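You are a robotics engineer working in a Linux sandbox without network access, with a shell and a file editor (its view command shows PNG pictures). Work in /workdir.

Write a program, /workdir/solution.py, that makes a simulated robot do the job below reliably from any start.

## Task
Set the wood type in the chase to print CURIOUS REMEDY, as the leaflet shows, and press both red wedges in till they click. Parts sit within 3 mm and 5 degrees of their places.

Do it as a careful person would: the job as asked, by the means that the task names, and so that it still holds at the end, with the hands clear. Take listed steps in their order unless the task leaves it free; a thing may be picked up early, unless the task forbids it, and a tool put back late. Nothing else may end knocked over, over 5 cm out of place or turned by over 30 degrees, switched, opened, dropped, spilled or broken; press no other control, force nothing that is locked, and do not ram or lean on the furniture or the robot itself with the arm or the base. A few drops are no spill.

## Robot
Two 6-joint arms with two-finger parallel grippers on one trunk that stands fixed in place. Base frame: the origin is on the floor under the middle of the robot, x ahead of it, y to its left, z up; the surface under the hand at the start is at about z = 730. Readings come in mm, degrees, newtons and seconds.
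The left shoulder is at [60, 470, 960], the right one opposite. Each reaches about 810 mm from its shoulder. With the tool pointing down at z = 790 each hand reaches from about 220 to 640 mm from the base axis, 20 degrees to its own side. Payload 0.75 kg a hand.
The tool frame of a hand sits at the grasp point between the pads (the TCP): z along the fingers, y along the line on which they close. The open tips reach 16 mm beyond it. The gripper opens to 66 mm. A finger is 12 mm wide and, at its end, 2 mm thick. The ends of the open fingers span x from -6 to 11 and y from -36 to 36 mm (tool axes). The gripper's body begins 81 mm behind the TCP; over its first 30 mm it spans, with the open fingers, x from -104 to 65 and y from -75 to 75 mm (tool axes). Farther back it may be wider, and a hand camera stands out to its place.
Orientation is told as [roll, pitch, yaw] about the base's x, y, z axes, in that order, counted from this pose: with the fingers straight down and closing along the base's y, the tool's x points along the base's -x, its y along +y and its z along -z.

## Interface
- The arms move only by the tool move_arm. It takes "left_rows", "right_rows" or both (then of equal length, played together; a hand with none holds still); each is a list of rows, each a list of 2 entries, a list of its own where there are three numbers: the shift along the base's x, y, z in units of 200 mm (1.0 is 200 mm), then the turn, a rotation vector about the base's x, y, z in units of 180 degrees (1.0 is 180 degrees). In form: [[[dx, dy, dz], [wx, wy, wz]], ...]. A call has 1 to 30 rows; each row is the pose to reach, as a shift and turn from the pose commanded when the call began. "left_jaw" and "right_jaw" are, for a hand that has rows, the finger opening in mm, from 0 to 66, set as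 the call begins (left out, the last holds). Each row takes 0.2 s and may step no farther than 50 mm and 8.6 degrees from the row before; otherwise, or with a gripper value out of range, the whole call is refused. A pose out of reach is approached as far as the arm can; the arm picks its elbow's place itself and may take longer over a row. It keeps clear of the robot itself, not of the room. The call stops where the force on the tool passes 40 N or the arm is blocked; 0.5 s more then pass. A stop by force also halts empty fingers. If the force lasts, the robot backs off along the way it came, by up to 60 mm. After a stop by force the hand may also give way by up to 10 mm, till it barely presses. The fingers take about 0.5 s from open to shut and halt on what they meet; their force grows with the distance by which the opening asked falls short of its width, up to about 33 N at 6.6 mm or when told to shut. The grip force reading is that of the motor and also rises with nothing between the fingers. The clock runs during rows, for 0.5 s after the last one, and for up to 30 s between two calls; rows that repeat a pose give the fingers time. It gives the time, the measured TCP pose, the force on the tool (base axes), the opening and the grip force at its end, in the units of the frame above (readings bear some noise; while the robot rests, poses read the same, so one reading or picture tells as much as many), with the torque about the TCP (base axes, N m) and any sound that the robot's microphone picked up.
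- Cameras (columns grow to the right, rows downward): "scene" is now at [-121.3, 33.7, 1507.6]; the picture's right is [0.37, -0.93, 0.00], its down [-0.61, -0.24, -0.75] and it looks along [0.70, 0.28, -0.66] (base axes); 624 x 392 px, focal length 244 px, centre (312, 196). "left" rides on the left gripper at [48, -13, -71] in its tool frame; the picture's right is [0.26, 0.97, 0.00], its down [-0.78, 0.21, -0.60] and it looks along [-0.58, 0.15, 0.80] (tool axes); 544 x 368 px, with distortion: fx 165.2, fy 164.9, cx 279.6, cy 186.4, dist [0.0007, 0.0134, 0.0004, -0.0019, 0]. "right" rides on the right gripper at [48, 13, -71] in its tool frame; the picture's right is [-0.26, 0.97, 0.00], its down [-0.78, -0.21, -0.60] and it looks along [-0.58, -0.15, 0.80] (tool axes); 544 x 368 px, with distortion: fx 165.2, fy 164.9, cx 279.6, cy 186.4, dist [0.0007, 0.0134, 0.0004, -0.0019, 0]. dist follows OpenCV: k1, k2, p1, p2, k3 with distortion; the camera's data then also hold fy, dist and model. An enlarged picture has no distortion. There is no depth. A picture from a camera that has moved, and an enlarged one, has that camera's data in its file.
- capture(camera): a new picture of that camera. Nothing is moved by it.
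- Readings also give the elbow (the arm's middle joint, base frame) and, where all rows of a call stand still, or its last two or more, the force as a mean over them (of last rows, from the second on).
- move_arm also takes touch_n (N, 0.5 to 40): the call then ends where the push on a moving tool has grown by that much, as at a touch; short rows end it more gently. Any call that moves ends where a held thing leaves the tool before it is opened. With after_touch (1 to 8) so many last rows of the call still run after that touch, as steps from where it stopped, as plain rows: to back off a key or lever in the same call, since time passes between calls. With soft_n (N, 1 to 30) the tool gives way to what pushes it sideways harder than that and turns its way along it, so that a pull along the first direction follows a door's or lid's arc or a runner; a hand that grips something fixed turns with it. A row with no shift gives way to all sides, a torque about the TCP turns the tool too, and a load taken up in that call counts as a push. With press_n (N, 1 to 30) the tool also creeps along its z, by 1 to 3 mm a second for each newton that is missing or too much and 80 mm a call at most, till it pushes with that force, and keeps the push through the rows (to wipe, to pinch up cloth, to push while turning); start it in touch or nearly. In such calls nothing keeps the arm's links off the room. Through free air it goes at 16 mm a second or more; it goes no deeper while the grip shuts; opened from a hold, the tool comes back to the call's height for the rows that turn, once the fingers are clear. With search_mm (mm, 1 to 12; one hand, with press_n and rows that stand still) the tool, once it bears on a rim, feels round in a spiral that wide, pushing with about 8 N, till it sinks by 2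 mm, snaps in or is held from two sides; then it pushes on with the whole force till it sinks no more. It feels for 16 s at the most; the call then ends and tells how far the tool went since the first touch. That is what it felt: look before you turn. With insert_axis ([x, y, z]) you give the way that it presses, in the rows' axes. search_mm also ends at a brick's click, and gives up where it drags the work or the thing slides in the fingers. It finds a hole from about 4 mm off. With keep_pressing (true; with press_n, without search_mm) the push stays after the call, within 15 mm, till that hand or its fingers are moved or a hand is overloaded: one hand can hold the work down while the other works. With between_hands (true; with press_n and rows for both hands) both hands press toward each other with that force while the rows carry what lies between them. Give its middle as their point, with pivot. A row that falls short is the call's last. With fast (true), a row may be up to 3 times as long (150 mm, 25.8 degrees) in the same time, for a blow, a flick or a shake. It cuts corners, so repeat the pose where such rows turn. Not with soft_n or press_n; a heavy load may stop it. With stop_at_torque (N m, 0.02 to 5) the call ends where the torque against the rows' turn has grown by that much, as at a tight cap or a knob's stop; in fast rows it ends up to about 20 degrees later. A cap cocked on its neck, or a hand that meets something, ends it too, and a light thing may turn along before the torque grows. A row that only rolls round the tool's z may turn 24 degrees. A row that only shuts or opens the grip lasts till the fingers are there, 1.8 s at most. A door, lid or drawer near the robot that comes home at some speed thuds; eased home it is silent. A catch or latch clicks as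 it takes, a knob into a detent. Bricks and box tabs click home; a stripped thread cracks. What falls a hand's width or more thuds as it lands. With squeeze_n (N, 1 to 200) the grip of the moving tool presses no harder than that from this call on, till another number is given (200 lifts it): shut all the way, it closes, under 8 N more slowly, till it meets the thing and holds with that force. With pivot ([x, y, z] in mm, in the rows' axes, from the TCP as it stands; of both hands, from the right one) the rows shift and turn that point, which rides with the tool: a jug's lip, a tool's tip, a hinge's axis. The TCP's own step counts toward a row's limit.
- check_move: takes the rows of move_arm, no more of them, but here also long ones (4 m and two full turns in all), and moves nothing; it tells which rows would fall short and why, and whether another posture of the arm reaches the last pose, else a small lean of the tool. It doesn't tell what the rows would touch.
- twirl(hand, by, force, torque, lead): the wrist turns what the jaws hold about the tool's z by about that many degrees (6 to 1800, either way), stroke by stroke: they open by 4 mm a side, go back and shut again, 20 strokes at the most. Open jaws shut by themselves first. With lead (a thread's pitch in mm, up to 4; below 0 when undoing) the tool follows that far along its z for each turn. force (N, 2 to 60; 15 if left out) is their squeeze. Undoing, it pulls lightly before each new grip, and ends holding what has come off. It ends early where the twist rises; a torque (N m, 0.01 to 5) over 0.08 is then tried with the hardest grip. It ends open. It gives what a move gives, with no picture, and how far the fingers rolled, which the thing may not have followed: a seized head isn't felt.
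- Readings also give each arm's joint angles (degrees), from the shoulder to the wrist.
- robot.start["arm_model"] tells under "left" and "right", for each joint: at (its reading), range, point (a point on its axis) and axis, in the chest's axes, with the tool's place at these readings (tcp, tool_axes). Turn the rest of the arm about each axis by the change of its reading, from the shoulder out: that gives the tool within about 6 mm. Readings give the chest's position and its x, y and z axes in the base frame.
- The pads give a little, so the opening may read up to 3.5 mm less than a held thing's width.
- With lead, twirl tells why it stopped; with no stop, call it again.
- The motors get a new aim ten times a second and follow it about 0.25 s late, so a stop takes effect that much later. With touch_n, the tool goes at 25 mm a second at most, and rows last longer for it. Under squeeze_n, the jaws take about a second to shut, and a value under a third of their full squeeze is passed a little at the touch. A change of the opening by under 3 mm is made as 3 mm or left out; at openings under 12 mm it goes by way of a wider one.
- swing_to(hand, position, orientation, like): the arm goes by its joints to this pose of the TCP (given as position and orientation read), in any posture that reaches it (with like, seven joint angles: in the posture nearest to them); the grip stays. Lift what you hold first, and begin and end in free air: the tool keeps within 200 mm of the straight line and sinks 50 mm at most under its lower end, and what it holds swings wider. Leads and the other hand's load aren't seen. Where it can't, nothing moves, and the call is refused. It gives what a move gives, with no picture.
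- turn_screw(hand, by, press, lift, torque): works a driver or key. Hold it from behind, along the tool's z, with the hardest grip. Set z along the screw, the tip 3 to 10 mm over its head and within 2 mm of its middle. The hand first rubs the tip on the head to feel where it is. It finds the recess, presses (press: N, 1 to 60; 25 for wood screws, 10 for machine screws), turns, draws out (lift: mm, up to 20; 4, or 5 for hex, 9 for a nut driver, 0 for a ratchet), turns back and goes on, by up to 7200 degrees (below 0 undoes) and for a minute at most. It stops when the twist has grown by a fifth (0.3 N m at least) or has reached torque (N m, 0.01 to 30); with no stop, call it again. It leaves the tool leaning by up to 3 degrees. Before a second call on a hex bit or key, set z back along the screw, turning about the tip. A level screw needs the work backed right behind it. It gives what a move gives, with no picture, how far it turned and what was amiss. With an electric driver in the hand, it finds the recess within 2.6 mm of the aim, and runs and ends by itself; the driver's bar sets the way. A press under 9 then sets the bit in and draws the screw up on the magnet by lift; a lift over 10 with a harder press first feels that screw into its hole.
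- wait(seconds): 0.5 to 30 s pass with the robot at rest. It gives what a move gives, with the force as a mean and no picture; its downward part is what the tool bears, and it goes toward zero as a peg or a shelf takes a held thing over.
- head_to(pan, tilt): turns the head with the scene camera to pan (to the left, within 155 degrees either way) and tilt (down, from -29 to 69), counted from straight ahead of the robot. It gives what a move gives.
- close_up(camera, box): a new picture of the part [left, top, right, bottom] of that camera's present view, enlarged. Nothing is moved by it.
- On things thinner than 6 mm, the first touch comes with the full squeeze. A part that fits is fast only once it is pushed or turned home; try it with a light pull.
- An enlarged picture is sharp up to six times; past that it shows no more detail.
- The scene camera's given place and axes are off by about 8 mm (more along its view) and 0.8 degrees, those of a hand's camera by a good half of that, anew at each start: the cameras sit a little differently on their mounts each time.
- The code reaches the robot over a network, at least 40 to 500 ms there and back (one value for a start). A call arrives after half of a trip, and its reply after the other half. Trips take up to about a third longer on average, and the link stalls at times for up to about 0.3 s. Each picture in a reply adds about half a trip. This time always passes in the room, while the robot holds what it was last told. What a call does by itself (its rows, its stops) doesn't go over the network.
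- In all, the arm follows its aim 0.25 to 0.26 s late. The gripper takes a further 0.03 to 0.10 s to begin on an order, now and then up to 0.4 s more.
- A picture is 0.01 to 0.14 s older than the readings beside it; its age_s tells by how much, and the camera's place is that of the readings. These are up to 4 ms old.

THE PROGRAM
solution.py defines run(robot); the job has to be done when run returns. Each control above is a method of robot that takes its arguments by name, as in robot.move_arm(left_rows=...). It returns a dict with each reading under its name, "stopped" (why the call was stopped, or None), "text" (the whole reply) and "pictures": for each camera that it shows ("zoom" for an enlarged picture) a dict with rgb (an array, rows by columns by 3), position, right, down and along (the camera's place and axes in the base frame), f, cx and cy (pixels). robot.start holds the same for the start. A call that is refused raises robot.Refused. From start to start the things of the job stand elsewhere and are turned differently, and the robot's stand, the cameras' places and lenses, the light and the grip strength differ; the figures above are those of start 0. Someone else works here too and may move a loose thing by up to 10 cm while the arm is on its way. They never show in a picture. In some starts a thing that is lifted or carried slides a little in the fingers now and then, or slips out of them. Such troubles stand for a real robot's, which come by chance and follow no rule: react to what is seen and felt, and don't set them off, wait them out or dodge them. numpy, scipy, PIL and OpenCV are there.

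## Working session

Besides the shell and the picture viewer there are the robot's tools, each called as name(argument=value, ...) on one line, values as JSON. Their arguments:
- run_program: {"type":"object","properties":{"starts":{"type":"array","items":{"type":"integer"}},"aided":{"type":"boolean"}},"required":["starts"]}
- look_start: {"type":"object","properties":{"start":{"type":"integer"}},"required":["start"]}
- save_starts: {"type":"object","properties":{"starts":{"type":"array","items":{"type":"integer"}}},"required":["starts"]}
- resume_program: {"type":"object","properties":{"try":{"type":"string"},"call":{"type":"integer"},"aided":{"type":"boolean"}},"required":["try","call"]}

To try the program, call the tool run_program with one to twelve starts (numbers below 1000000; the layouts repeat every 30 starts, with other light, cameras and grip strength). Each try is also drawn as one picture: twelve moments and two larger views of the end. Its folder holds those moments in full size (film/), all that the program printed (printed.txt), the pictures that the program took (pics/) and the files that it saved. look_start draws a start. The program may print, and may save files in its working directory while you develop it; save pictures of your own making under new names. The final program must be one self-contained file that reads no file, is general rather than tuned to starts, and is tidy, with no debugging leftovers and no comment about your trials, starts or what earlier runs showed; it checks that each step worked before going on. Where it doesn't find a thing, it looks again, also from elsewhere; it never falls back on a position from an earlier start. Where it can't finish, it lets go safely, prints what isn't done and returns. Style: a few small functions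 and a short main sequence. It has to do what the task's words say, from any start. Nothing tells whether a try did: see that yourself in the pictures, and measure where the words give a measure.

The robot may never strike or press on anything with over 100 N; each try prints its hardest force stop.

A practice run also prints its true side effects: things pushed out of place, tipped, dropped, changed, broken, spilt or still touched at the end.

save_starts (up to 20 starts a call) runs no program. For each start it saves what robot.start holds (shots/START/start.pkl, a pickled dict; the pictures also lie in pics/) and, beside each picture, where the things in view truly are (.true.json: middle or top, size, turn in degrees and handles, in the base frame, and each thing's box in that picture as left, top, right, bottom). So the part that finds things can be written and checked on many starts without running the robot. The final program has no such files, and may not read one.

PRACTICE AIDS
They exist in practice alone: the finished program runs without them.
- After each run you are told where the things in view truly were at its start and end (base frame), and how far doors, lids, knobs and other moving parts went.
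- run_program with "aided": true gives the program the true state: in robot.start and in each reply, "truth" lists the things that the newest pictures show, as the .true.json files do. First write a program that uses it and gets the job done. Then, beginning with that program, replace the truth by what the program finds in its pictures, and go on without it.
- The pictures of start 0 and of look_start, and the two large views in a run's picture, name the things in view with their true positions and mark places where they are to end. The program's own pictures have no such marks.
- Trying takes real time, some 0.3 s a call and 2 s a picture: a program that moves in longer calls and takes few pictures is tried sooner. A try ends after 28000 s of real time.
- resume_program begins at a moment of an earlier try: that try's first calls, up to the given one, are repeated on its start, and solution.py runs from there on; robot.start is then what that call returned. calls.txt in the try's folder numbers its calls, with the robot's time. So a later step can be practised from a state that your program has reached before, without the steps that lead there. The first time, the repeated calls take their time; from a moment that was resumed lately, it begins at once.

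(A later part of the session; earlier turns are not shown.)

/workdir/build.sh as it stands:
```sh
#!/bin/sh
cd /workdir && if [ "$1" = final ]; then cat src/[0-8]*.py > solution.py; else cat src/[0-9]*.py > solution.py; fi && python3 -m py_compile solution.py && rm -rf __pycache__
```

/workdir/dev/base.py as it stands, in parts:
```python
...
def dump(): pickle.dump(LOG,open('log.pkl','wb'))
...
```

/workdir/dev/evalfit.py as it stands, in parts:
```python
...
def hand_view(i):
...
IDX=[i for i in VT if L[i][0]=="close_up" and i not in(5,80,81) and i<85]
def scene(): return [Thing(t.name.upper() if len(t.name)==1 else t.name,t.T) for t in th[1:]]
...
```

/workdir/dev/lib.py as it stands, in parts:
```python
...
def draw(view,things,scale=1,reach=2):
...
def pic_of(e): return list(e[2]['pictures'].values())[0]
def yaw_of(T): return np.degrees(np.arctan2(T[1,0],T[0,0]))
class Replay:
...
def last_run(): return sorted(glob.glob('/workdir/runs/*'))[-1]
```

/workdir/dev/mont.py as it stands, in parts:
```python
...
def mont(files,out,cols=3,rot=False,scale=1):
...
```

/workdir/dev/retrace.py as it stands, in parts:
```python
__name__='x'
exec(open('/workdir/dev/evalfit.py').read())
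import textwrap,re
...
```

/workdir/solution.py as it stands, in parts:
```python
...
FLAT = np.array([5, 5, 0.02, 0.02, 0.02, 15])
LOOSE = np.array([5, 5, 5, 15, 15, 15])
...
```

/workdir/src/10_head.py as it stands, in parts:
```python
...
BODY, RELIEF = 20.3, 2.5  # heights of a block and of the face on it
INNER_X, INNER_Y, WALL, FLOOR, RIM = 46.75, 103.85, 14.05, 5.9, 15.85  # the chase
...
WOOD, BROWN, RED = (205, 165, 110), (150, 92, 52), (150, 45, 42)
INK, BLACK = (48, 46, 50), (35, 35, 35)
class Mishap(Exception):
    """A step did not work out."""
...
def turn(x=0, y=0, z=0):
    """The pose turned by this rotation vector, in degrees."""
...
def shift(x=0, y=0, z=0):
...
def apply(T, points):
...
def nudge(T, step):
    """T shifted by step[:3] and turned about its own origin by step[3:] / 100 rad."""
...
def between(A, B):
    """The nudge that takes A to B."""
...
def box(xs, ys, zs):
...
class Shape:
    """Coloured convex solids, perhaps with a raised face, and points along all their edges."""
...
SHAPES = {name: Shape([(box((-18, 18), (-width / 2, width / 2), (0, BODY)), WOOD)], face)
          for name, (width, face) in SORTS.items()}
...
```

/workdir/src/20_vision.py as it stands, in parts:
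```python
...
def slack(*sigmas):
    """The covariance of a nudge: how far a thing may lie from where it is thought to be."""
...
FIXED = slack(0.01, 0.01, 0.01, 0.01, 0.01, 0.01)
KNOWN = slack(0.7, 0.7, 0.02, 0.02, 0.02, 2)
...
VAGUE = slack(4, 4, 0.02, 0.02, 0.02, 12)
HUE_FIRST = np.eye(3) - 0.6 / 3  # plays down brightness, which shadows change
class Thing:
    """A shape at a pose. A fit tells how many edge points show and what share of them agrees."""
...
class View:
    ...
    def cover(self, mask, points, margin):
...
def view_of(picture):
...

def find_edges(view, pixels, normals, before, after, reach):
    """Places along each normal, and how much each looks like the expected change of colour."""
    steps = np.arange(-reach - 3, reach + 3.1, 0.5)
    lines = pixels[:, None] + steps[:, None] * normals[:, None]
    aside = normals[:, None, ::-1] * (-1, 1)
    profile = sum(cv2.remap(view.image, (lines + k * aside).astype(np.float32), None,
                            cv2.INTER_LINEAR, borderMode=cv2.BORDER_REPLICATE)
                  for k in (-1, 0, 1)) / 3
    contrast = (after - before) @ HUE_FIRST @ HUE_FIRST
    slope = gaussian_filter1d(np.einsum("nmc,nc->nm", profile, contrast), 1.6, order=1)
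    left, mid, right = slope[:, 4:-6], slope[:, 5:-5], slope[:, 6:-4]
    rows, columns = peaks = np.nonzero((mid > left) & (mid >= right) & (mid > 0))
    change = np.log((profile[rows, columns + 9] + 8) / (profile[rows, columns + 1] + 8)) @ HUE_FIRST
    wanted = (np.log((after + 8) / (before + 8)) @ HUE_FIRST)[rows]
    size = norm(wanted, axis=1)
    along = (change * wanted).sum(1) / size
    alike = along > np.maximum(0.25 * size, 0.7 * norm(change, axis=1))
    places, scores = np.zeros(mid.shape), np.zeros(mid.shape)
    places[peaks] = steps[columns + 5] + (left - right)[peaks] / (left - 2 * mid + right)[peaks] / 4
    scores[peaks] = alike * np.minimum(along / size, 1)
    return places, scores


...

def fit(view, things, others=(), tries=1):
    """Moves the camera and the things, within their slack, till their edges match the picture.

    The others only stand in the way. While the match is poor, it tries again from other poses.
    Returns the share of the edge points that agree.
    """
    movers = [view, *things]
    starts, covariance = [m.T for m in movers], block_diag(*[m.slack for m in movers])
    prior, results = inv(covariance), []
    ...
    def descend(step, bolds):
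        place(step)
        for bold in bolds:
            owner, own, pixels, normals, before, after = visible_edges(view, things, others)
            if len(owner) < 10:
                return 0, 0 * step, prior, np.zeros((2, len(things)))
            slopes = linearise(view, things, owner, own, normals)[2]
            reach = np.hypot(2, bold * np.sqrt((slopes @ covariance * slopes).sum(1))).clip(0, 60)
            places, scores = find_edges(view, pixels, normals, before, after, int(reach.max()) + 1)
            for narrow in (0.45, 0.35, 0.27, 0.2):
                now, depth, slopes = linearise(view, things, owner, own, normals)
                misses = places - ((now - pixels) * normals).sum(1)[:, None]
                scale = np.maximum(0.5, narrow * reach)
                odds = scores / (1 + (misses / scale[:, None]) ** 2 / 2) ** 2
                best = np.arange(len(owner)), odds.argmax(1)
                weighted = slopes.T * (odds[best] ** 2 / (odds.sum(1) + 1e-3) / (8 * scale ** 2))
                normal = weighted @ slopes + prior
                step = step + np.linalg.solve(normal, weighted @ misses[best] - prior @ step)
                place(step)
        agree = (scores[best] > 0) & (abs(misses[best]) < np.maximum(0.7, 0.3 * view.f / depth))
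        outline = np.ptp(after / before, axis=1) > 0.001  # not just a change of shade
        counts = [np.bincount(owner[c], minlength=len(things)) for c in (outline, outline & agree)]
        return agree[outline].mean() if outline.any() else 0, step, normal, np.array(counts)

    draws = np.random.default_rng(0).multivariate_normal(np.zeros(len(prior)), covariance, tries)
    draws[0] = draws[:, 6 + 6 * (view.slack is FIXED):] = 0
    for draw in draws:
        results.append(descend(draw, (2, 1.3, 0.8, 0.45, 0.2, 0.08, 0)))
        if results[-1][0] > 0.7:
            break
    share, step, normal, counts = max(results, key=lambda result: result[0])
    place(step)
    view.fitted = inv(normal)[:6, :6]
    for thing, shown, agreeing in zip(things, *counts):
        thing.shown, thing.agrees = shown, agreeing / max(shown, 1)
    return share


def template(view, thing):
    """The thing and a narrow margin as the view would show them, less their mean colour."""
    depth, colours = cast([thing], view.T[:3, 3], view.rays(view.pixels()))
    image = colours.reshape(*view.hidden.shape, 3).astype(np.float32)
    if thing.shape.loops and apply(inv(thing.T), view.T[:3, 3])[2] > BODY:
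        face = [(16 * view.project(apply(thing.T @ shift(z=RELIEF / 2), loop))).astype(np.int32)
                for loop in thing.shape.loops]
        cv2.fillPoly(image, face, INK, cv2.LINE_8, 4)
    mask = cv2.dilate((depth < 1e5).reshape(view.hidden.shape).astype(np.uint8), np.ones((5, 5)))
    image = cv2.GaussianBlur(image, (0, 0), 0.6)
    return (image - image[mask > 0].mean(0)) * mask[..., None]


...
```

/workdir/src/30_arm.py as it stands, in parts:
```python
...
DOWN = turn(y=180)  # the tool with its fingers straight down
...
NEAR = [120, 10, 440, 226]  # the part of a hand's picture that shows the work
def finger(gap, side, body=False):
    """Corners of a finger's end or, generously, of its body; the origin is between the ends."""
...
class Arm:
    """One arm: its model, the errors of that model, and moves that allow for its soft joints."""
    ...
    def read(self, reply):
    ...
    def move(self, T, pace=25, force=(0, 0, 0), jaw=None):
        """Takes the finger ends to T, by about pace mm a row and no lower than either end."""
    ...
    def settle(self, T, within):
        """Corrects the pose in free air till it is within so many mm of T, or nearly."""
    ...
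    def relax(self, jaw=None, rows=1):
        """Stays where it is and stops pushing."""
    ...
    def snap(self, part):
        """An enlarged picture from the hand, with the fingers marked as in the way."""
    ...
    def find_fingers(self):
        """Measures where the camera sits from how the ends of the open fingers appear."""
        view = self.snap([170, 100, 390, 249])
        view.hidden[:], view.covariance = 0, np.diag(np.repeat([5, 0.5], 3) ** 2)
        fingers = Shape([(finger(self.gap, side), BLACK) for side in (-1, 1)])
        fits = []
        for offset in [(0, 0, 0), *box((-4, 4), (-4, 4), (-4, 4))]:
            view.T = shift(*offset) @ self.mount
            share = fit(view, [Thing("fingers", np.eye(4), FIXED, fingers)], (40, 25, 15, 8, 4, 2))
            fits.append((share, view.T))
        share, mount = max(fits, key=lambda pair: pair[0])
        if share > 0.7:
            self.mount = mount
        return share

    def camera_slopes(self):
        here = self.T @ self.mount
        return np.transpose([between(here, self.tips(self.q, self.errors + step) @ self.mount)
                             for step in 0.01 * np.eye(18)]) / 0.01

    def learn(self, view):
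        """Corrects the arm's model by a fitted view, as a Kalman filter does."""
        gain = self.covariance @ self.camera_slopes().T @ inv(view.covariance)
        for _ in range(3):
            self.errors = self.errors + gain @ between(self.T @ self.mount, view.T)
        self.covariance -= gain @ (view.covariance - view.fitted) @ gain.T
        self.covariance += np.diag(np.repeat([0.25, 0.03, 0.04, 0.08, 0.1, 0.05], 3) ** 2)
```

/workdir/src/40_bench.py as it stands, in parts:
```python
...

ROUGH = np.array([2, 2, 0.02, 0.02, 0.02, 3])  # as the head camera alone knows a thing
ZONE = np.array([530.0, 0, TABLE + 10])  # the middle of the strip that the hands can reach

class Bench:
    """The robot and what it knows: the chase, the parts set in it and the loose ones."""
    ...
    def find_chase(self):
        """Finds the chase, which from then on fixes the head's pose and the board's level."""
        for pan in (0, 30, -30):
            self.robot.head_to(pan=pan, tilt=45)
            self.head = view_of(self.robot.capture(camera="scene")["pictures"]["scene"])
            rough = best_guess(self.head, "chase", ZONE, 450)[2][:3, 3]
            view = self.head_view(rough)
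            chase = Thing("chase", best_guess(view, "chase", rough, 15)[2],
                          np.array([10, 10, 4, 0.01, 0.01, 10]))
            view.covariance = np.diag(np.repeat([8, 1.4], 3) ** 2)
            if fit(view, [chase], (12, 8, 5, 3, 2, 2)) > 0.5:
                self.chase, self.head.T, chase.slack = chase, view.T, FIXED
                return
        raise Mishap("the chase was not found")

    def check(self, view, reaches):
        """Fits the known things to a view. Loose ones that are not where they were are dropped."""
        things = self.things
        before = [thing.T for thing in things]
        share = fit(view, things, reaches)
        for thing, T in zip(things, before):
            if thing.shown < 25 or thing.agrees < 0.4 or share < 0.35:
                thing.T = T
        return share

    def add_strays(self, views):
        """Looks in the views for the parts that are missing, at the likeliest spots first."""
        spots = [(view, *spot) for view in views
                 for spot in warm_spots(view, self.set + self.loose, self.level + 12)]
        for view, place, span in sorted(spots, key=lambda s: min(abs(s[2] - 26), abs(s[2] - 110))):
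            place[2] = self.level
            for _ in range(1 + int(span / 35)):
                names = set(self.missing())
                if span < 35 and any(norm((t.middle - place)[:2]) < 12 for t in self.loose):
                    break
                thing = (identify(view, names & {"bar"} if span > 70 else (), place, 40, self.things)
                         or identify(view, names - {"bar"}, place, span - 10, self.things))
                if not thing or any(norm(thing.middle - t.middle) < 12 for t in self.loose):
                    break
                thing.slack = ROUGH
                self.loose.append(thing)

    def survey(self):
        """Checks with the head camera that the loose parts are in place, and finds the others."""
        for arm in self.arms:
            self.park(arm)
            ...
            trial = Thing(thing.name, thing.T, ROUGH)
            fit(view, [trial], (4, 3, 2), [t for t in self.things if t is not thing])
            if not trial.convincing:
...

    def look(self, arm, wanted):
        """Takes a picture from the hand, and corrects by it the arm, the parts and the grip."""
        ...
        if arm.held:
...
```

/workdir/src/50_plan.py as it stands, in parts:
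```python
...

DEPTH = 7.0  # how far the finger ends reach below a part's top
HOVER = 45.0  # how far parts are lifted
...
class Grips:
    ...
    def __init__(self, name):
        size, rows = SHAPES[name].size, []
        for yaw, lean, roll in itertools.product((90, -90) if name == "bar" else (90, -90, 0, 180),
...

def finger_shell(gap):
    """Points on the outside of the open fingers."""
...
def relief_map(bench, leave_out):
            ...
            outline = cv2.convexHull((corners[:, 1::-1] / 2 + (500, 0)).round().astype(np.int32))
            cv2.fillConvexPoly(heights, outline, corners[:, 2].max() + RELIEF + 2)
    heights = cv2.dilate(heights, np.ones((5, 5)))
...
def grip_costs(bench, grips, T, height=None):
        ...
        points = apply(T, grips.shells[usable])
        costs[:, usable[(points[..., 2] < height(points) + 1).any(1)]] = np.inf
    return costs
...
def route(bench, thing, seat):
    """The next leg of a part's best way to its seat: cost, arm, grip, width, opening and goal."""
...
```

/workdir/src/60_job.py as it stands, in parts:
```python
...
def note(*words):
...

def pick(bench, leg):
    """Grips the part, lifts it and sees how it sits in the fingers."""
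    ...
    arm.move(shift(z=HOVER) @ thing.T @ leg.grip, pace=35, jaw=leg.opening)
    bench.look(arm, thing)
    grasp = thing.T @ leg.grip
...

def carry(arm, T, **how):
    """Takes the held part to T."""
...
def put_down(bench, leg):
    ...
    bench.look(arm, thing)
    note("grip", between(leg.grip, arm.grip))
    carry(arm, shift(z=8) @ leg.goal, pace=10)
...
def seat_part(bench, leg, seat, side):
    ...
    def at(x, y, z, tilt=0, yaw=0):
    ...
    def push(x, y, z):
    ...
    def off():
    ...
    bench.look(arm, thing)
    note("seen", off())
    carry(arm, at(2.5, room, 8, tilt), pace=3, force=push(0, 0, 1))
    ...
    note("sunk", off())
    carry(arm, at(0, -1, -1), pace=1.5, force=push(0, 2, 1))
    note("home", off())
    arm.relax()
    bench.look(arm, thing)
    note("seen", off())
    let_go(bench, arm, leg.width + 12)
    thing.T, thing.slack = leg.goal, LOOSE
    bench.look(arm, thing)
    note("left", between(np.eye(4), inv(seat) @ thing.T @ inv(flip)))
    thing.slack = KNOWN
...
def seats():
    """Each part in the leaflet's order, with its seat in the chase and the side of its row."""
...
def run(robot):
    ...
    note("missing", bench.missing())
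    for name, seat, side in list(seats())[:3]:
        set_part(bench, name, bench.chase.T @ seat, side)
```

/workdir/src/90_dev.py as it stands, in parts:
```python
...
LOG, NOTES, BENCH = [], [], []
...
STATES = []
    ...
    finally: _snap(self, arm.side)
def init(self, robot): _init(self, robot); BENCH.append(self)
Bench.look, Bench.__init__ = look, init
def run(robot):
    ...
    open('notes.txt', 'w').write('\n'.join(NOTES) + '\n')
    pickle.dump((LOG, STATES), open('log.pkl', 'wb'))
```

```bash
cd /workdir; python3 - <<'E'
s=open('src/30_arm.py').read()
a=s.index("        view = self.snap([170, 100, 390, 249])"); b=s.index("    def camera_slopes")
s=s[:a]+'''        view = self.snap([170, 100, 390, 249])
        view.hidden[:], view.T, view.slack = 0, self.mount, slack(5, 5, 5, 0.5, 0.5, 0.5)
        fingers = Shape([(finger(self.gap, side), BLACK) for side in (-1, 1)])
        share = fit(view, [Thing("fingers", np.eye(4), FIXED, fingers)], tries=20, enough=0.8)
        if share > 0.7:
            self.mount = view.T
        return share

    def play(self):
        """The slack of the held part: it can slide between the pads, but hardly across them."""
        T = self.T
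        spread = block_diag(T[:3, :3], T[:3, :3])
        spread[:3, 3:] = np.cross(T[:3, :3].T, self.held.T[:3, 3] - T[:3, 3]).T / 100
        return spread @ slack(2.5, 0.6, 2.5, 1.5, 5, 1.5) @ spread.T

'''+s[b:]
s=s.replace("inv(view.covariance)","inv(view.slack)").replace("(view.covariance - view.fitted)","(view.slack - view.fitted)")
open('src/30_arm.py','w').write(s)
s=open('src/20_vision.py').read()
s=s.replace("others=(), tries=1):","others=(), tries=1, enough=0.68):").replace("results[-1][0] > 0.7","results[-1][0] > enough")
open('src/20_vision.py','w').write(s)
s=open('src/40_bench.py').read()
s=s.replace("ROUGH = np.array([2, 2, 0.02, 0.02, 0.02, 3])  # as the head camera alone knows a thing\n","")
s=s.replace("np.array([10, 10, 4, 0.01, 0.01, 10]))","slack(5, 5, 4, 0.01, 0.01, 5))").replace("view.covariance = np.diag(np.repeat([8, 1.4], 3) ** 2)","view.slack = slack(8, 8, 8, 1.4, 1.4, 1.4)")
s=s.replace("fit(view, [chase], (12, 8, 5, 3, 2, 2)) > 0.5","fit(view, [chase], tries=4) > 0.5")
a=s.index("    def check("); b=s.index("    def add_strays")
s=s[:a]+s[b:]
s=s.replace("fit(view, [trial], (4, 3, 2), [t for","fit(view, [trial], [t for")
a=s.index("    def look(")
s=s[:a]+'''    def look(self, arm):
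        """Takes a picture from the hand, and corrects by it the arm, the parts and the grip."""
        view, slopes = arm.snap(NEAR), arm.camera_slopes()
        view.slack = slopes @ arm.covariance @ slopes.T
        held = [arm.held] if arm.held else []
        standing = {thing: thing.T for thing in self.things if thing is not arm.held}
        for thing in held:
            thing.T = arm.T @ inv(arm.grip)
        share = fit(view, list(standing), held, tries=16)
        for thing, T in standing.items():
            if share < 0.35 or thing.shown < 25 or thing.agrees < 0.45:
                thing.T = T
            elif thing is not self.chase:
                thing.slack = KNOWN
        if share < 0.35:
            raise Mishap(f"the {arm.side} hand's picture does not fit")
        arm.learn(view)
        for thing in held:
            view.T, view.slack = arm.T @ self_mount(arm), FIXED
            thing.T = arm.T @ inv(arm.grip)
            thing.slack = arm.play()
            if fit(view, held, standing, tries=12) < 0.45:
                raise Mishap(f"the {thing.name} is not between the fingers")
            arm.grip = inv(thing.T) @ arm.T
        return view
'''.replace("self_mount(arm)","arm.mount")
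open('src/40_bench.py','w').write(s)

s=open('src/50_plan.py').read()
s=s.replace("DEPTH = 7.0","DEPTH = 5.5")
open('src/50_plan.py','w').write(s)

s=open('src/60_job.py').read()
a=s.index("def pick("); b=s.index("def carry(")
s=s[:a]+'''def find(bench, arm, thing):
    """Looks from the hand at a part that should be under it."""
    bench.look(arm)
    note("find", thing.name, int(thing.shown), thing.agrees)
    if thing.agrees < 0.45:
        raise Mishap(f"the {thing.name} is not where it was")


def pick(bench, leg):
    """Grips the part, lifts it and sees how it sits in the fingers."""
    arm, thing = leg.arm, leg.thing
    arm.bias *= 0
    arm.move(shift(z=HOVER) @ thing.T @ leg.grip, pace=35, jaw=leg.opening)
    find(bench, arm, thing)
    arm.move(shift(z=16) @ thing.T @ leg.grip, pace=10)
    find(bench, arm, thing)
    grasp = thing.T @ leg.grip
    arm.settle(shift(z=14) @ grasp, 2.5)
    arm.move(grasp, pace=4)
    note("down", between(grasp, arm.T))
    if norm(between(arm.T, grasp)[:3]) > 5:
        raise Mishap(f"the fingers did not get down beside the {thing.name}")
    arm.settle(grasp, 1.5)
    arm.relax(jaw=0, rows=3)
    note("shut", between(grasp, arm.T), arm.gap)
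    if not -5 < arm.gap - leg.width < 6:
        raise Mishap(f"the fingers did not shut on the {thing.name}")
    grip = inv(thing.T) @ arm.T
    across = np.round(grip[:3, 1])
    arm.held = thing
    arm.grip = nudge(grip, np.r_[-across * (across @ grip[:3, 3]), 100 * np.cross(grip[:3, 1], across)])
    arm.move(shift(z=HOVER) @ arm.T, pace=10)
    note("lifted", arm.gap, between(leg.grip, arm.grip))


'''+s[b:]
s=s.replace("bench.look(arm, thing)","bench.look(arm)").replace(", FLAT\n",", VAGUE\n").replace("leg.goal, LOOSE","leg.goal, slack(2, 2, 2, 5, 5, 5)")
s=s.replace('note("grip", between(leg.grip, arm.grip))','note("grip", between(leg.grip, arm.grip), thing.agrees)').replace('note("seen", off())','note("seen", off(), thing.agrees)').replace("thing.T @ inv(flip)))","thing.T @ inv(flip)), thing.agrees)")
s=s.replace("list(seats())[:3]","list(seats())[:4]")
open('src/60_job.py','w').write(s)
E
./build.sh
```

```text
(no output)
```

run_program(starts=[0], aided=true)

```text
start 0: the program ran to its end; ended at 49 s after 25 calls; force stops 0; side effects: none; picture: runs/016_start0/film.png
truly, at the start (base frame, mm): spacing bar middle [625.0, 195.0, 747.0], turned -89.0 degrees; star type block middle [606.0, 365.0, 753.0], turned 85.0 degrees; letter c block middle [528.0, 15.0, 753.0], turned -88.0 degrees; letter u block middle [450.0, 15.0, 753.0], turned -92.0 degrees; letter r block middle [528.0, -51.0, 753.0], turned -83.0 degrees; letter i block middle [606.0, 431.0, 753.0], turned -94.0 degrees; letter o block middle [528.0, 497.0, 753.0], turned -97.0 degrees; letter u block middle [450.0, 365.0, 753.0], turned -92.0 degrees; letter s block middle [450.0, -51.0, 753.0], turned 97.0 degrees; letter r block middle [528.0, 431.0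, 753.0], turned -84.0 degrees; letter e block middle [450.0, 431.0, 753.0], turned 85.0 degrees; letter m block middle [606.0, 15.0, 753.0], turned -91.0 degrees; letter e block middle [528.0, -117.0, 753.0], turned -83.0 degrees; letter d block middle [450.0, 497.0, 753.0], turned 96.0 degrees; letter y block middle [450.0, -117.0, 753.0], turned -88.0 degrees; cog type block middle [528.0, 365.0, 753.0], turned -88.0 degrees
truly, at the end (base frame, mm): spacing bar middle [649.0, 150.0, 747.0], turned -87.0 degrees; star type block middle [606.0, 365.0, 753.0], turned 85.0 degrees; letter c block middle [528.0, 15.0, 753.0], turned -88.0 degrees; letter u block middle [450.0, 15.0, 753.0], turned -92.0 degrees; letter r block middle [528.0, -51.0, 753.0], turned -83.0 degrees; letter i block middle [606.0, 431.0, 753.0], turned -94.0 degrees; letter o block middle [528.0, 497.0, 753.0], turned -97.0 degrees; letter u block middle [450.0, 365.0, 753.0], turned -92.0 degrees; letter s block middle [450.0, -51.0, 753.0], turned 97.0 degrees; letter r block middle [528.0, 431.0, 753.0], turned -84.0 degrees; letter e block middle [450.0, 431.0, 753.0], turned 85.0 degrees; letter m block middle [606.0, 15.0, 753.0], turned -91.0 degrees; letter e block middle [528.0, -117.0, 753.0], turned -83.0 degrees; letter d block middle [450.0, 497.0, 753.0], turned 96.0 degrees; letter y block middle [450.0, -117.0, 753.0], turned -88.0 degrees; cog type block middle [528.0, 365.0, 753.0], turned -88.0 degrees
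CRASH       ~~~~^^^^^^^^^^^^^^^
  File "solution.py", line 1041, in run
    set_part(bench, name, bench.chase.T @ seat, side)
    ~~~~~~~~^^^^^^^^^^^^^^^^^^^^^^^^^^^^^^^^^^^^^^^^^
  File "solution.py", line 1013, in set_part
    raise Mishap(f"no {name} is in reach")
<run_path>.Mishap: no bar is in reach
```

```bash
cd /workdir; cat $(ls -d runs/* | tail -1)/notes.txt
```

```text
   3 fingers 0.56
   6 fingers 0.93
  14 missing []
  14 LEG bar left 2.15 [632.6 206.9 743.3] -> [502.3 200.7 749.2] [ 0.  -0.4 -0.9]
  17 find bar 120 0.00
  17 MISHAP the bar is not where it was
Traceback (most recent call last):
  File "solution.py", line 1067, in run
    try: _run(Logged(robot))
         ~~~~^^^^^^^^^^^^^^^
  File "solution.py", line 1041, in run
    set_part(bench, name, bench.chase.T @ seat, side)
    ~~~~~~~~^^^^^^^^^^^^^^^^^^^^^^^^^^^^^^^^^^^^^^^^^
  File "solution.py", line 1013, in set_part
    raise Mishap(f"no {name} is in reach")
<run_path>.Mishap: no bar is in reach

cpu 22
```

```bash
cd /workdir; cat > /tmp/t.py <<'E'
exec(open('/workdir/dev/lib.py').read())
L,S=pickle.load(open('runs/016_start0/log.pkl','rb'))
i,side,things,arms=S[-1]
print([(n,T[:3,3].round(),round(yaw_of(T))) for n,T,*_ in things]); print(arms[0][1],arms[0][2][:3,3])
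fingers=Shape([(finger(66, side), BLACK) for side in (-1, 1)]); ims=[]
for run in ('014','015','016'):
  L,S=pickle.load(open('runs/%s_start0/log.pkl'%run,'rb'))
  class R: start=L[0][2]
  for side,i in (('left',3),('right',6)):
    a=Arm(R,side); v=view_of(pic_of(L[i])); out=[]
    for sig in (3,4,5):
        v.T=a.mount; v.slack=slack(sig,sig,sig,.5,.5,.5); th=[Thing('f',np.eye(4),FIXED,fingers)]
        sh=fit(v,th,tries=20,enough=.8); out.append((round(sh,2),between(a.mount,v.T)))
    print(run,side,*out); ims.append(draw(v,th))
mont(ims[-2:],'/tmp/m.png',2)
E
python3 /tmp/t.py
```

```text
[('chase', array([502., 201., 743.]), 1), ('cog', array([534., 376., 743.]), 3), ('R', array([538., -40., 743.]), 7), ('C', array([538.,  26., 743.]), 2), ('star', array([612., 377., 743.]), 176), ('M', array([616.,  27., 743.]), 0), ('S', array([460., -41., 743.]), -172), ('wedge', array([617., 507., 743.]), 1), ('E', array([ 539., -106.,  743.]), 8), ('O', array([533., 508., 743.]), 173), ('R', array([534., 442., 743.]), 7), ('wedge', array([ 662., -103.,  743.]), 1), ('D', array([455., 508., 743.]), -174), ('U', array([459.,  25., 743.]), -1), ('U', array([456., 376., 743.]), -1), ('Y', array([ 461., -107.,  743.]), 2), ('I', array([612., 443., 743.]), 177), ('E', array([456., 442., 743.]), 176), ('bar', array([657., 163., 743.]), 3)]
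[-9.45  5.53 -5.5  -1.4   0.16  0.96 -1.67 -0.27 -0.47  2.58 -1.29  0.75  0.08 -0.09  0.03 -0.22 -0.45 -0.11] [ 43.57 -12.86 -86.85]
014 left (np.float64(0.53), array([ 2.3 , -0.15,  2.93,  0.04,  0.04,  0.05])) (np.float64(0.57), array([ 2.39, -0.18,  3.68,  0.08,  0.04, -0.05])) (np.float64(0.58), array([ 2.41, -0.17,  3.72,  0.07,  0.02, -0.04]))
014 right (np.float64(0.34), array([ 1.35, -2.11, -0.39,  0.03,  0.03,  0.06])) (np.float64(0.93), array([-0.07, -3.77,  5.37,  0.01,  0.04,  0.1 ])) (np.float64(0.93), array([-0.06, -3.78,  5.38, -0.  ,  0.03,  0.09]))
015 left (np.float64(0.63), array([ 2.3 , -0.17,  2.99,  0.04,  0.06,  0.02])) (np.float64(0.55), array([ 2.39, -0.19,  3.68,  0.07,  0.05, -0.05])) (np.float64(0.56), array([ 2.4 , -0.18,  3.73,  0.06,  0.02, -0.04]))
015 right (np.float64(0.35), array([ 1.32, -2.13, -0.38,  0.02,  0.03,  0.06])) (np.float64(0.93), array([-0.09, -3.78,  5.35, -0.  ,  0.05,  0.1 ])) (np.float64(0.93), array([-0.08, -3.79,  5.37, -0.01,  0.04,  0.1 ]))
016 left (np.float64(0.63), array([ 2.3 , -0.17,  2.99,  0.04,  0.06,  0.02])) (np.float64(0.55), array([ 2.39, -0.19,  3.68,  0.07,  0.05, -0.05])) (np.float64(0.56), array([ 2.4 , -0.18,  3.73,  0.06,  0.02, -0.04]))
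016 right (np.float64(0.35), array([ 1.31, -2.14, -0.32,  0.02,  0.03,  0.06])) (np.float64(0.93), array([-0.09, -3.77,  5.35, -0.  ,  0.05,  0.1 ])) (np.float64(0.93), array([-0.08, -3.79,  5.37, -0.01,  0.04,  0.1 ]))
```

View /tmp/m.png

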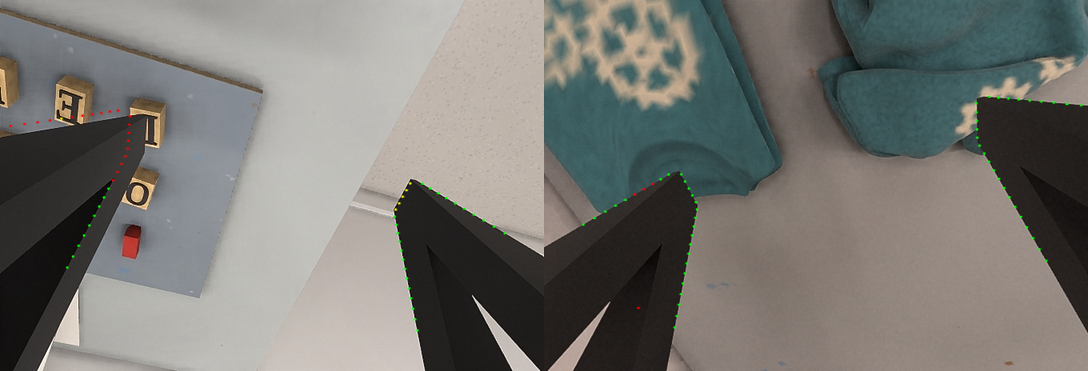

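```bash
cd /workdir; cat > dev/tune.py <<'E'
__name__='x'
exec(open('/workdir/dev/evalfit.py').read())
SRC=open('/workdir/src/20_vision.py').read(); SRC=SRC[SRC.index('def find_edges'):SRC.index('def template')]
fingers=Shape([(finger(66, side), BLACK) for side in (-1, 1)])
LF,_=pickle.load(open('/workdir/runs/016_start0/log.pkl','rb'))
class R: start=LF[0][2]
FV=[(Arm(R,s).mount,view_of(pic_of(LF[i]))) for s,i in (('left',3),('right',6))]
HV=[(i,hand_view(i)) for i in IDX if L[i][1]['camera']!='scene']
def test(tag,*subs):
    src=SRC
    for a,b in subs: assert a in src,a; src=src.replace(a,b)
    exec(src,globals()); rng=np.random.default_rng(0); f=[]; h=[]
    for (m,v),d in zip(FV,[(5.3,-2.7,1.8),(-.1,-3.8,5.4)]):
        for k in range(15):
            v.T=shift(*(d+rng.normal(size=3)*3.5))@m; v.slack=slack(4,4,4,.5,.5,.5); f.append(fit(v,[Thing('f',np.eye(4),FIXED,fingers)]))
    for i,v in HV:
        for k in range(4):
            v.T=nudge(VT[i][0],rng.normal(size=6)*3); v.slack=slack(*[3]*6); h.append(fit(v,scene()))
    f,h=np.array(f),np.array(h); print(tag,(f>.75).mean().round(2),(h>.55).mean().round(2),np.median(h).round(2),flush=True)
A=("+ 8)","+ 20)"); B=("alike * np.minimum(along / size, 1)","alike * np.minimum(along / size, 1) ** 2")
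C=("(misses / scale[:, None]) ** 2 / 2) ** 2","(misses / scale[:, None]) ** 2 / 4) ** 1"); D=("(0.45, 0.35, 0.27, 0.2)","(0.7, 0.5, 0.35, 0.22)")
E_=("odds[best] ** 2 / (odds.sum(1) + 1e-3) /","odds[best] / (odds.sum(1) + 1e-3) * scores[best] / (1 + (misses[best] / scale) ** 2) /")
F=("(2, 1.3, 0.8, 0.45, 0.2, 0.08, 0)","(3, 2.2, 1.5, 1, 0.6, 0.3, 0.1, 0)")
import sys
if sys.argv[1]=='0':
    test('base'); test('A',A); test('B',B); test('AB',A,B); test('ABD',A,B,D)
else:
    test('ABCE',A,B,C,E_); test('ABCDE',A,B,C,D,E_); test('ABF',A,B,F); test('ABCEF',A,B,C,E_,F)
E
export OMP_NUM_THREADS=1; python3 dev/tune.py 0 & python3 dev/tune.py 1; wait
```

```text
base 0.93 0.89 0.84
ABCE 0.97 0.97 0.86
A 0.93 0.88 0.84
ABCDE 0.97 0.97 0.86
B 0.7 0.86 0.84
ABF 0.8 0.91 0.84
AB 0.77 0.85 0.83
ABCEF 0.97 0.99 0.86
ABD 0.8 0.9 0.84
```

```bash
cd /workdir; python3 - <<'E'
s=open('src/20_vision.py').read()
for a,b in [("+ 8)","+ 20)"),("alike * np.minimum(along / size, 1)","alike * np.minimum(along / size, 1) ** 2"),
 ("odds = scores / (1 + (misses / scale[:, None]) ** 2 / 2) ** 2","odds = scores / (4 + (misses / scale[:, None]) ** 2)"),
 ("weighted = slopes.T * (odds[best] ** 2 / (odds.sum(1) + 1e-3) / (8 * scale ** 2))",
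  "trust = scores[best] * odds[best] / (odds.sum(1) + 3e-4)\n                weighted = slopes.T * trust / (8 * (scale ** 2 + misses[best] ** 2))"),
 ("(2, 1.3, 0.8, 0.45, 0.2, 0.08, 0)","(3, 2.2, 1.5, 1, 0.6, 0.3, 0.1, 0)"),
 ("    change = np.log((profile[rows, columns + 9] + 20) / (profile[rows, columns + 1] + 20)) @ HUE_FIRST\n","    tones = np.log(profile[rows, [columns + 1, columns + 9]] + 20) @ HUE_FIRST\n    change = tones[1] - tones[0]\n")]:
    assert a in s,a; s=s.replace(a,b)
open('src/20_vision.py','w').write(s)

s=open('src/50_plan.py').read()
a=s.index("        size, rows = "); b=s.index("def finger_shell")
s=s[:a]+'''        size, rows, bar = SHAPES[name].size, [], name == "bar"
        body = np.vstack([box((-22, 22), (-75, -40, 0, 40, 75), (-94,)),
                          box((45, 62), (-25, 25), (-87,)), box((-109, -60), (-30, 30), (-100,))])
        for yaw, along, lean, roll in itertools.product(
                (90, -90) if bar else (90, -90, 0, 180), (45, 95) if bar else (0,),
                range(-25, 46, 5), range(-15 if bar else -20, 16 if bar else 21, 5)):
            width = size[0] if abs(yaw) == 90 else size[1]
            opening = width + (16 if roll == 0 else 12)
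            depth = DEPTH + width / 2 * np.tan(np.radians(abs(roll))) + max(0, abs(lean) - 25) / 8
            T = (shift(0, -along * np.sign(yaw), size[2] - depth - 3 * bar)
                 @ turn(z=yaw) @ turn(x=roll) @ turn(y=-lean) @ DOWN)
            shell = np.vstack([body, finger_shell(opening)])
            T[2, 3] += max(0, 0.2 - apply(T, shell)[:, 2].min())
            plain = abs(yaw) == 90 and along < 50
            cost = (lean / 25) ** 2 + (roll / 8) ** 2 + (not plain) + 0.3 * (lean < 0)
            if T[2, 3] < size[2] - 4:
                rows.append((T, width, opening, apply(T, shell), cost,
                             plain and roll == 0 and -20 <= lean <= 30))
        (self.poses, self.widths, self.openings, self.shells, self.costs,
         self.for_setting) = map(np.array, zip(*rows))


'''+s[b:]
s=s.replace("corners[:, 2].max() + RELIEF + 2)","corners[:, 2].max() + RELIEF + 3)").replace("< height(points) + 1)","< height(points))")
open('src/50_plan.py','w').write(s)

s=open('src/40_bench.py').read()
a=s.index("        for thing in held:\n            view.T, view.slack")
s=s[:a]+'''        return view

    def check_grip(self, arm):
        """Looks from the hand, and measures how the held part sits between the fingers."""
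        view, thing = self.look(arm), arm.held
        view.T, view.slack, thing.T = arm.T @ arm.mount, FIXED, arm.T @ inv(arm.grip)
        thing.slack = arm.play()
        if fit(view, [thing], [t for t in self.things if t is not thing], tries=12) < 0.45:
            raise Mishap(f"the {thing.name} is not between the fingers")
        arm.grip = inv(thing.T) @ arm.T
'''
open('src/40_bench.py','w').write(s)
s=open('src/60_job.py').read()
s=s.replace('''    bench.look(arm)
    note("grip", between(leg.grip, arm.grip), thing.agrees)
    carry(arm, shift(z=8)''','''    bench.look(arm)
    carry(arm, shift(z=8)''')
s=s.replace('bench.look(arm)\n    note("grip"','bench.check_grip(arm)\n    note("grip"').replace('bench.look(arm)\n    note("seen"','bench.check_grip(arm)\n    note("seen"')
s=s.replace('''    arm.held = thing
    arm.grip = nudge(grip, np.r_[-across * (across @ grip[:3, 3]), 100 * np.cross(grip[:3, 1], across)])
''','''    spin = np.cross(grip[:3, 1], across) * (1, 1, 1) if leg.last else np.zeros(3)
    arm.held, arm.grip = thing, nudge(grip, np.r_[-across * (across @ grip[:3, 3]), 100 * spin])
''')
open('src/60_job.py','w').write(s)
E
./build.sh; cat > /tmp/t.py <<'E'
exec(open('/workdir/dev/lib.py').read())
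r=Replay('runs/016_start0'); b=Bench(r); i,side,things,arms=r.STATES[-1]
th=[Thing(n,T) for n,T,*_ in things]; b.chase=th[0]; b.loose=th[1:]
corners = np.vstack([apply(thing.T, thing.shape.corners) for thing in b.things]); b.outline = ConvexHull(corners[:, :2]).equations
for a,x in zip(b.arms,arms): a.errors=x[1]
bar=b.loose[-1]
for x,y in [(657,163),(675,120),(695,160),(695,240),(632,207)]:
    bar.T[:2,3]=x,y; t0=time.time(); l=route(b,bar,b.chase.T@shift(z=FLOOR))
    print(x,y,l and (l.cost,l.arm.side,l.grip[:3,3],l.grip[:3,2],l.goal[:3,3],yaw_of(l.goal),l.last),time.time()-t0)
E
python3 /tmp/t.py
```

```text
657 163 (np.float64(6.799209129182763), 'left', array([ 0.  , 95.  ,  4.94]), array([ 0.16, -0.34, -0.93]), array([600.  , 225.  , 743.29]), np.float64(0.0), np.False_) 0.12236428260803223
675 120 (np.float64(11.513272375085823), 'left', array([ 0. , 95. ,  6.8]), array([ 0.23, -0.42, -0.88]), array([600.  , 225.  , 743.29]), np.float64(0.0), np.False_) 0.12199878692626953
695 160 None 0.1229705810546875
695 240 (np.float64(9.812275123805513), 'left', array([ 0.  , 95.  ,  6.01]), array([ 0.25, -0.26, -0.93]), array([600.  , 225.  , 743.29]), np.float64(0.0), np.False_) 0.12113571166992188
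632 207 (np.float64(3.400117951135529), 'left', array([ 0. , 45. ,  2.7]), array([ 0.  , -0.5 , -0.87]), array([502.28, 200.7 , 749.19]), np.float64(0.5378214527802027), np.True_) 0.03974723815917969
```

run_program(starts=[0], aided=true)

```text
start 0: the program ran to its end; ended at 210 s after 144 calls; force stops 0; side effects: none; picture: runs/017_start0/film.png
truly, at the start (base frame, mm): spacing bar middle [625.0, 195.0, 747.0], turned -89.0 degrees; star type block middle [606.0, 365.0, 753.0], turned 85.0 degrees; letter c block middle [528.0, 15.0, 753.0], turned -88.0 degrees; letter u block middle [450.0, 15.0, 753.0], turned -92.0 degrees; letter r block middle [528.0, -51.0, 753.0], turned -83.0 degrees; letter i block middle [606.0, 431.0, 753.0], turned -94.0 degrees; letter o block middle [528.0, 497.0, 753.0], turned -97.0 degrees; letter u block middle [450.0, 365.0, 753.0], turned -92.0 degrees; letter s block middle [450.0, -51.0, 753.0], turned 97.0 degrees; letter r block middle [528.0, 431.0, 753.0], turned -84.0 degrees; letter e block middle [450.0, 431.0, 753.0], turned 85.0 degrees; letter m block middle [606.0, 15.0, 753.0], turned -91.0 degrees; letter e block middle [528.0, -117.0, 753.0], turned -83.0 degrees; letter d block middle [450.0, 497.0, 753.0], turned 96.0 degrees; letter y block middle [450.0, -117.0, 753.0], turned -88.0 degrees; cog type block middle [528.0, 365.0, 753.0], turned -88.0 degrees
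truly, at the end (base frame, mm): spacing bar middle [494.0, 190.0, 753.0], turned -90.0 degrees; star type block middle [523.0, 96.0, 759.0], turned -90.0 degrees; letter c block middle [523.0, 119.0, 759.0], turned -90.0 degrees; letter u block middle [450.0, 15.0, 753.0], turned -92.0 degrees; letter r block middle [528.0, -51.0, 753.0], turned -83.0 degrees; letter i block middle [606.0, 431.0, 753.0], turned -94.0 degrees; letter o block middle [528.0, 497.0, 753.0], turned -97.0 degrees; letter u block middle [522.0, 145.0, 759.0], turned -90.0 degrees; letter s block middle [450.0, -51.0, 753.0], turned 97.0 degrees; letter r block middle [528.0, 431.0, 753.0], turned -84.0 degrees; letter e block middle [450.0, 431.0, 753.0], turned 85.0 degrees; letter m block middle [606.0, 15.0, 753.0], turned -91.0 degrees; letter e block middle [528.0, -117.0, 753.0], turned -83.0 degrees; letter d block middle [450.0, 497.0, 753.0], turned 96.0 degrees; letter y block middle [450.0, -117.0, 753.0], turned -88.0 degrees; cog type block middle [528.0, 365.0, 753.0], turned -88.0 degrees
```

```bash
cd /workdir; cat $(ls -d runs/* | tail -1)/notes.txt
```

```text
   3 fingers 0.90
   6 fingers 0.93
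  14 missing []
  14 LEG bar left 2.26 [632.4 206.8 743.3] -> [502.2 200.6 749.2] [ 0.  -0.4 -0.9]
  17 find bar 106 0.97
  19 find bar 120 0.88
  21 down [-0.2  0.5 -1.   0.4  0.2  0.2]
  22 shut [ 1.1  0.1 -0.   0.5 -0.2 -0. ] 18.80
  23 lifted 18.80 [ 0.   0.1 -0.   0.5 -0.  -0. ]
  25 grip [-0.1  0.1 -0.9  0.3 -0.  -0.1] 0.49
  27 above [  2.4  -3.5  14.8   0.6 -10.7  -0.6]
  28 seen [  2.3  -4.   14.7   0.8 -10.7  -0.6] 0.58
  29 rest [  3.8  -3.8   9.6   0.2 -11.3  -0.1]
  30 slid [ -0.8   1.1   7.4   0.5 -10.6  -0.4]
  31 sunk [-0.5  1.4 -0.   0.2 -0.1 -0.3]
  32 home [-0.4  1.4 -0.2  0.3  0.1 -0.4]
  34 seen [ 0.2  0.3  0.7 -0.5  0.1 -0.2] 0.67
  39 left [ 0.4  0.   0.6 -0.  -2.5 -0. ] 0.97
  39 LEG star left 0.36 [612.2 377.1 743.3] -> [531.4 107.1 749.2] [ 0.   0.3 -1. ]
  42 find star 108 0.73
  44 find star 108 0.74
  46 down [-2.9  0.3 -4.8  0.1  1.7  0.4]
  46 MISHAP the fingers did not get down beside the star
  55 LEG star left 0.36 [611.8 376.4 743.3] -> [531.4 107.1 749.2] [ 0.   0.3 -1. ]
  58 find star 108 0.72
  60 find star 108 0.75
  63 down [-1.1  1.  -2.8 -0.1  0.9  0.1]
  66 shut [ 2.8 -0.7  2.7 -0.3 -0.7 -0.1] 34.80
  67 lifted 34.80 [ 0.  -0.5  2.7 -0.2 -0.  -0. ]
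  70 grip [-0.1 -0.1  1.5 -1.3  0.7 -0.7] 0.92
  74 above [ 2.7  4.1 15.5  0.3 -5.  -0.1]
  75 seen [ 2.8  3.8 15.4  0.4 -4.7  0.1] 0.71
  76 rest [ 3.5  3.4  9.9  0.1 -5.2 -0.1]
  77 slid [-1.2  3.4  7.5 -0.2 -5.   0.2]
  78 sunk [ 0.3  4.8  0.5  0.6 -0.1 -0.3]
  79 home [-0.2 -0.7  0.7 -0.4  0.7  0.2]
  81 seen [-0.2 -0.2  1.5  0.1  1.1  0.2] 0.71
  86 left [ 0.3 -0.   1.  -0.6 -0.1  0.7] 0.76
  86 LEG C left 4.82 [537.2  25.6 743.3] -> [531.2 130.1 749.2] [ 0.  -0.5 -0.9]
  88 find C 166 0.93
  90 find C 166 0.89
  92 down [ 0.1  0.4 -1.7  0.2 -0.3 -0.4]
  96 shut [ 1.6 -0.3  3.7 -0.3 -0.7  0.3] 34.80
  97 lifted 34.80 [ 0.  -0.3  3.7 -0.3 -0.   0. ]
  99 grip [-0.  -1.1  3.4 -0.3  0.5 -0.1] 0.71
 104 above [ 2.7  4.1 15.4  0.2 -5.2  0.2]
 105 seen [ 3.1  3.6 15.5  0.6 -5.6  0.2] 0.70
 106 rest [ 4.   4.7  9.5  0.4 -5.7  0.2]
 107 slid [-1.2  4.2  7.8 -0.2 -5.5 -0.6]
 108 sunk [ 0.2  6.6  0.4  0.5 -0.2  0. ]
 109 home [ 0.1  0.1  0.4 -0.5  0.4  0.5]
 111 seen [ 0.4 -0.5  0.7  0.1  0.4  0.3] 0.82
 116 left [ 0.5 -0.2  0.7  0.3  0.2 -0.3] 0.84
 116 LEG U left 0.00 [456.1 375.6 743.3] -> [531.  156.1 749.2] [ 0.  0. -1.]
 119 find U 174 0.83
 121 find U 174 0.88
 122 down [ 1.1 -0.1  0.4  0.  -0.   0.1]
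 123 shut [ 0.7 -0.7  0.2 -0.1 -0.  -0. ] 34.80
 124 lifted 34.80 [ 0.  -0.7  0.2 -0.1 -0.  -0. ]
 126 grip [-0.1 -0.2  0.3  0.3  0.3 -0.5] 0.75
 132 above [ 1.6  4.4 15.7  0.4 -4.9 -0.2]
 133 seen [ 1.5  4.5 16.3  0.4 -5.   0.1] 0.69
 134 rest [ 2.4  3.8  9.4  0.1 -5.1  0.3]
 135 slid [-1.3  4.3  7.6 -0.6 -5.3  0.2]
 136 sunk [0.2 6.  0.  0.1 0.2 0.1]
 137 home [-0.6 -0.6  0.3 -0.6  0.4  0.6]
 139 seen [-0.6 -0.2  1.8 -0.1  0.8  0.4] 0.82
 144 left [-0.3  0.1  0.6  0.3 -0.3 -0.8] 0.80
cpu 26
```

```bash
cd /workdir; python3 - <<'E'
s=open('src/60_job.py').read()
s=s.replace('''    note("home", off())
''','''    note("home", off())
    if thing.name == "wedge":
        for force in (4, 8, 12, 16, 20, 25, 30):
            carry(arm, at(0, 0, 0), pace=3, force=push(0, 0, force))
            note("press", force, off(), [l for l in arm.said.splitlines() if "left_wrist_force" in l or "ound" in l or "click" in l])
            if "click" in arm.said:
                break
''')
s=s.replace("list(seats())[:4]","seats()")
s=s.replace('''    carry(arm, at(0, -1, -1), pace=1.5, force=push(0, 2, 1))
''','''    if thing.name != "wedge":
        carry(arm, at(0, -1, -1), pace=1.5, force=push(0, 2, 1))
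''')
open('src/60_job.py','w').write(s)
s=open('src/90_dev.py').read()
s=s.replace("def init(self","""SENDS = []
_send = Arm.send
def send(self, aims, jaw=None):
    q0, a0 = self.q, self.aim
    try: return _send(self, aims, jaw)
    finally: SENDS.append((len(LOG) - 1, self.side, sys._getframe(1).f_code.co_name, q0, a0, np.array(aims), self.q, self.bias.copy(), self.T, self.held and self.held.name, sys._getframe(1).f_locals.get('force')))
Arm.send = send
def init(self""").replace("open('log.pkl', 'wb'))","open('log.pkl', 'wb')); pickle.dump(SENDS, open('sends.pkl', 'wb'))")
open('src/90_dev.py','w').write(s)
E
./build.sh
```

```text
(no output)
```

run_program(starts=[0], aided=true)

```text
start 0: the program ran to its end; ended at 50 s after 26 calls; force stops 0; side effects: typ bar is still touched; picture: runs/018_start0/film.png
truly, at the start (base frame, mm): spacing bar middle [625.0, 195.0, 747.0], turned -89.0 degrees; star type block middle [606.0, 365.0, 753.0], turned 85.0 degrees; letter c block middle [528.0, 15.0, 753.0], turned -88.0 degrees; letter u block middle [450.0, 15.0, 753.0], turned -92.0 degrees; letter r block middle [528.0, -51.0, 753.0], turned -83.0 degrees; letter i block middle [606.0, 431.0, 753.0], turned -94.0 degrees; letter o block middle [528.0, 497.0, 753.0], turned -97.0 degrees; letter u block middle [450.0, 365.0, 753.0], turned -92.0 degrees; letter s block middle [450.0, -51.0, 753.0], turned 97.0 degrees; letter r block middle [528.0, 431.0, 753.0], turned -84.0 degrees; letter e block middle [450.0, 431.0, 753.0], turned 85.0 degrees; letter m block middle [606.0, 15.0, 753.0], turned -91.0 degrees; letter e block middle [528.0, -117.0, 753.0], turned -83.0 degrees; letter d block middle [450.0, 497.0,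 753.0], turned 96.0 degrees; letter y block middle [450.0, -117.0, 753.0], turned -88.0 degrees; cog type block middle [528.0, 365.0, 753.0], turned -88.0 degrees
truly, at the end (base frame, mm): spacing bar middle [496.0, 188.0, 795.0], turned -90.0 degrees; star type block middle [606.0, 365.0, 753.0], turned 85.0 degrees; letter c block middle [528.0, 15.0, 753.0], turned -88.0 degrees; letter u block middle [450.0, 15.0, 753.0], turned -92.0 degrees; letter r block middle [528.0, -51.0, 753.0], turned -83.0 degrees; letter i block middle [606.0, 431.0, 753.0], turned -94.0 degrees; letter o block middle [528.0, 497.0, 753.0], turned -97.0 degrees; letter u block middle [450.0, 365.0, 753.0], turned -92.0 degrees; letter s block middle [450.0, -51.0, 753.0], turned 97.0 degrees; letter r block middle [528.0, 431.0, 753.0], turned -84.0 degrees; letter e block middle [450.0, 431.0, 753.0], turned 85.0 degrees; letter m block middle [606.0, 15.0, 753.0], turned -91.0 degrees; letter e block middle [528.0, -117.0, 753.0], turned -83.0 degrees; letter d block middle [450.0, 497.0, 753.0], turned 96.0 degrees; letter y block middle [450.0, -117.0, 753.0], turned -88.0 degrees; cog type block middle [528.0, 365.0, 753.0], turned -88.0 degrees
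CRASH urn seat_part(bench, leg, seat, side)
  File "solution.py", line 974, in seat_part
    bench.check_grip(arm)
    ~~~~~~~~~~~~~~~~^^^^^
  File "solution.py", line 781, in check_grip
    raise Mishap(f"the {thing.name} is not between the fingers")
<run_path>.Mishap: the bar is not between the fingers
```

```bash
cd /workdir; grep -v -E "above|seen|lifted|find" $(ls -d runs/* | tail -1)/notes.txt | tail -n +38
```

```text
(no output)
```

```bash
cd /workdir; cat > /tmp/t.py <<'E'
exec(open('/workdir/dev/lib.py').read())
L,S=pickle.load(open(last_run()+'/log.pkl','rb'))
i,side,things,arms=S[-2]; q,err,mount,gap,T=arms[0]
v=view_of(pic_of(L[i])); v.T=T@mount
for s,body in itertools.product((-1,1),(False,True)): v.cover(v.hidden,apply(T,finger(gap,s,body)),3)
class A: pass
for h in (11.2,11.6,12,12.4):
  SHAPES["bar"] = Shape([(box((-10, 10), (-109.9, 109.9), (0, h)), BROWN)])
  th=[Thing(n,Tt,FIXED) for n,Tt,*_ in things]
  b=[t for t in th if t.name=='bar'][0]; T0=b.T
  a=A(); a.T=T; a.held=b; b.slack=Arm.play(a)
  fit(v,[b],[t for t in th if t is not b],tries=12); print(h,between(T0,b.T),b.shown,b.agrees, b.T[:3,3],v.f)
  if h==12: cv2.imwrite('/tmp/m.png',draw(v,th,2))
E
python3 /tmp/t.py
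```

```text
11.2 [ 0.07 -0.08  0.73 -0.7   0.06  0.42] 71 0.22535211267605634 [505.14 195.57 789.82] 284.5
11.6 [ 0.07 -0.18  0.6  -0.42  0.05  0.47] 70 0.2571428571428571 [505.15 195.47 789.69] 284.5
12 [ 0.04 -0.21  0.56  0.58  0.04  0.36] 71 0.2535211267605634 [505.12 195.45 789.65] 284.5
12.4 [ 0.06 -0.24  0.26  0.62  0.03  0.43] 71 0.38028169014084506 [505.13 195.42 789.35] 284.5
```

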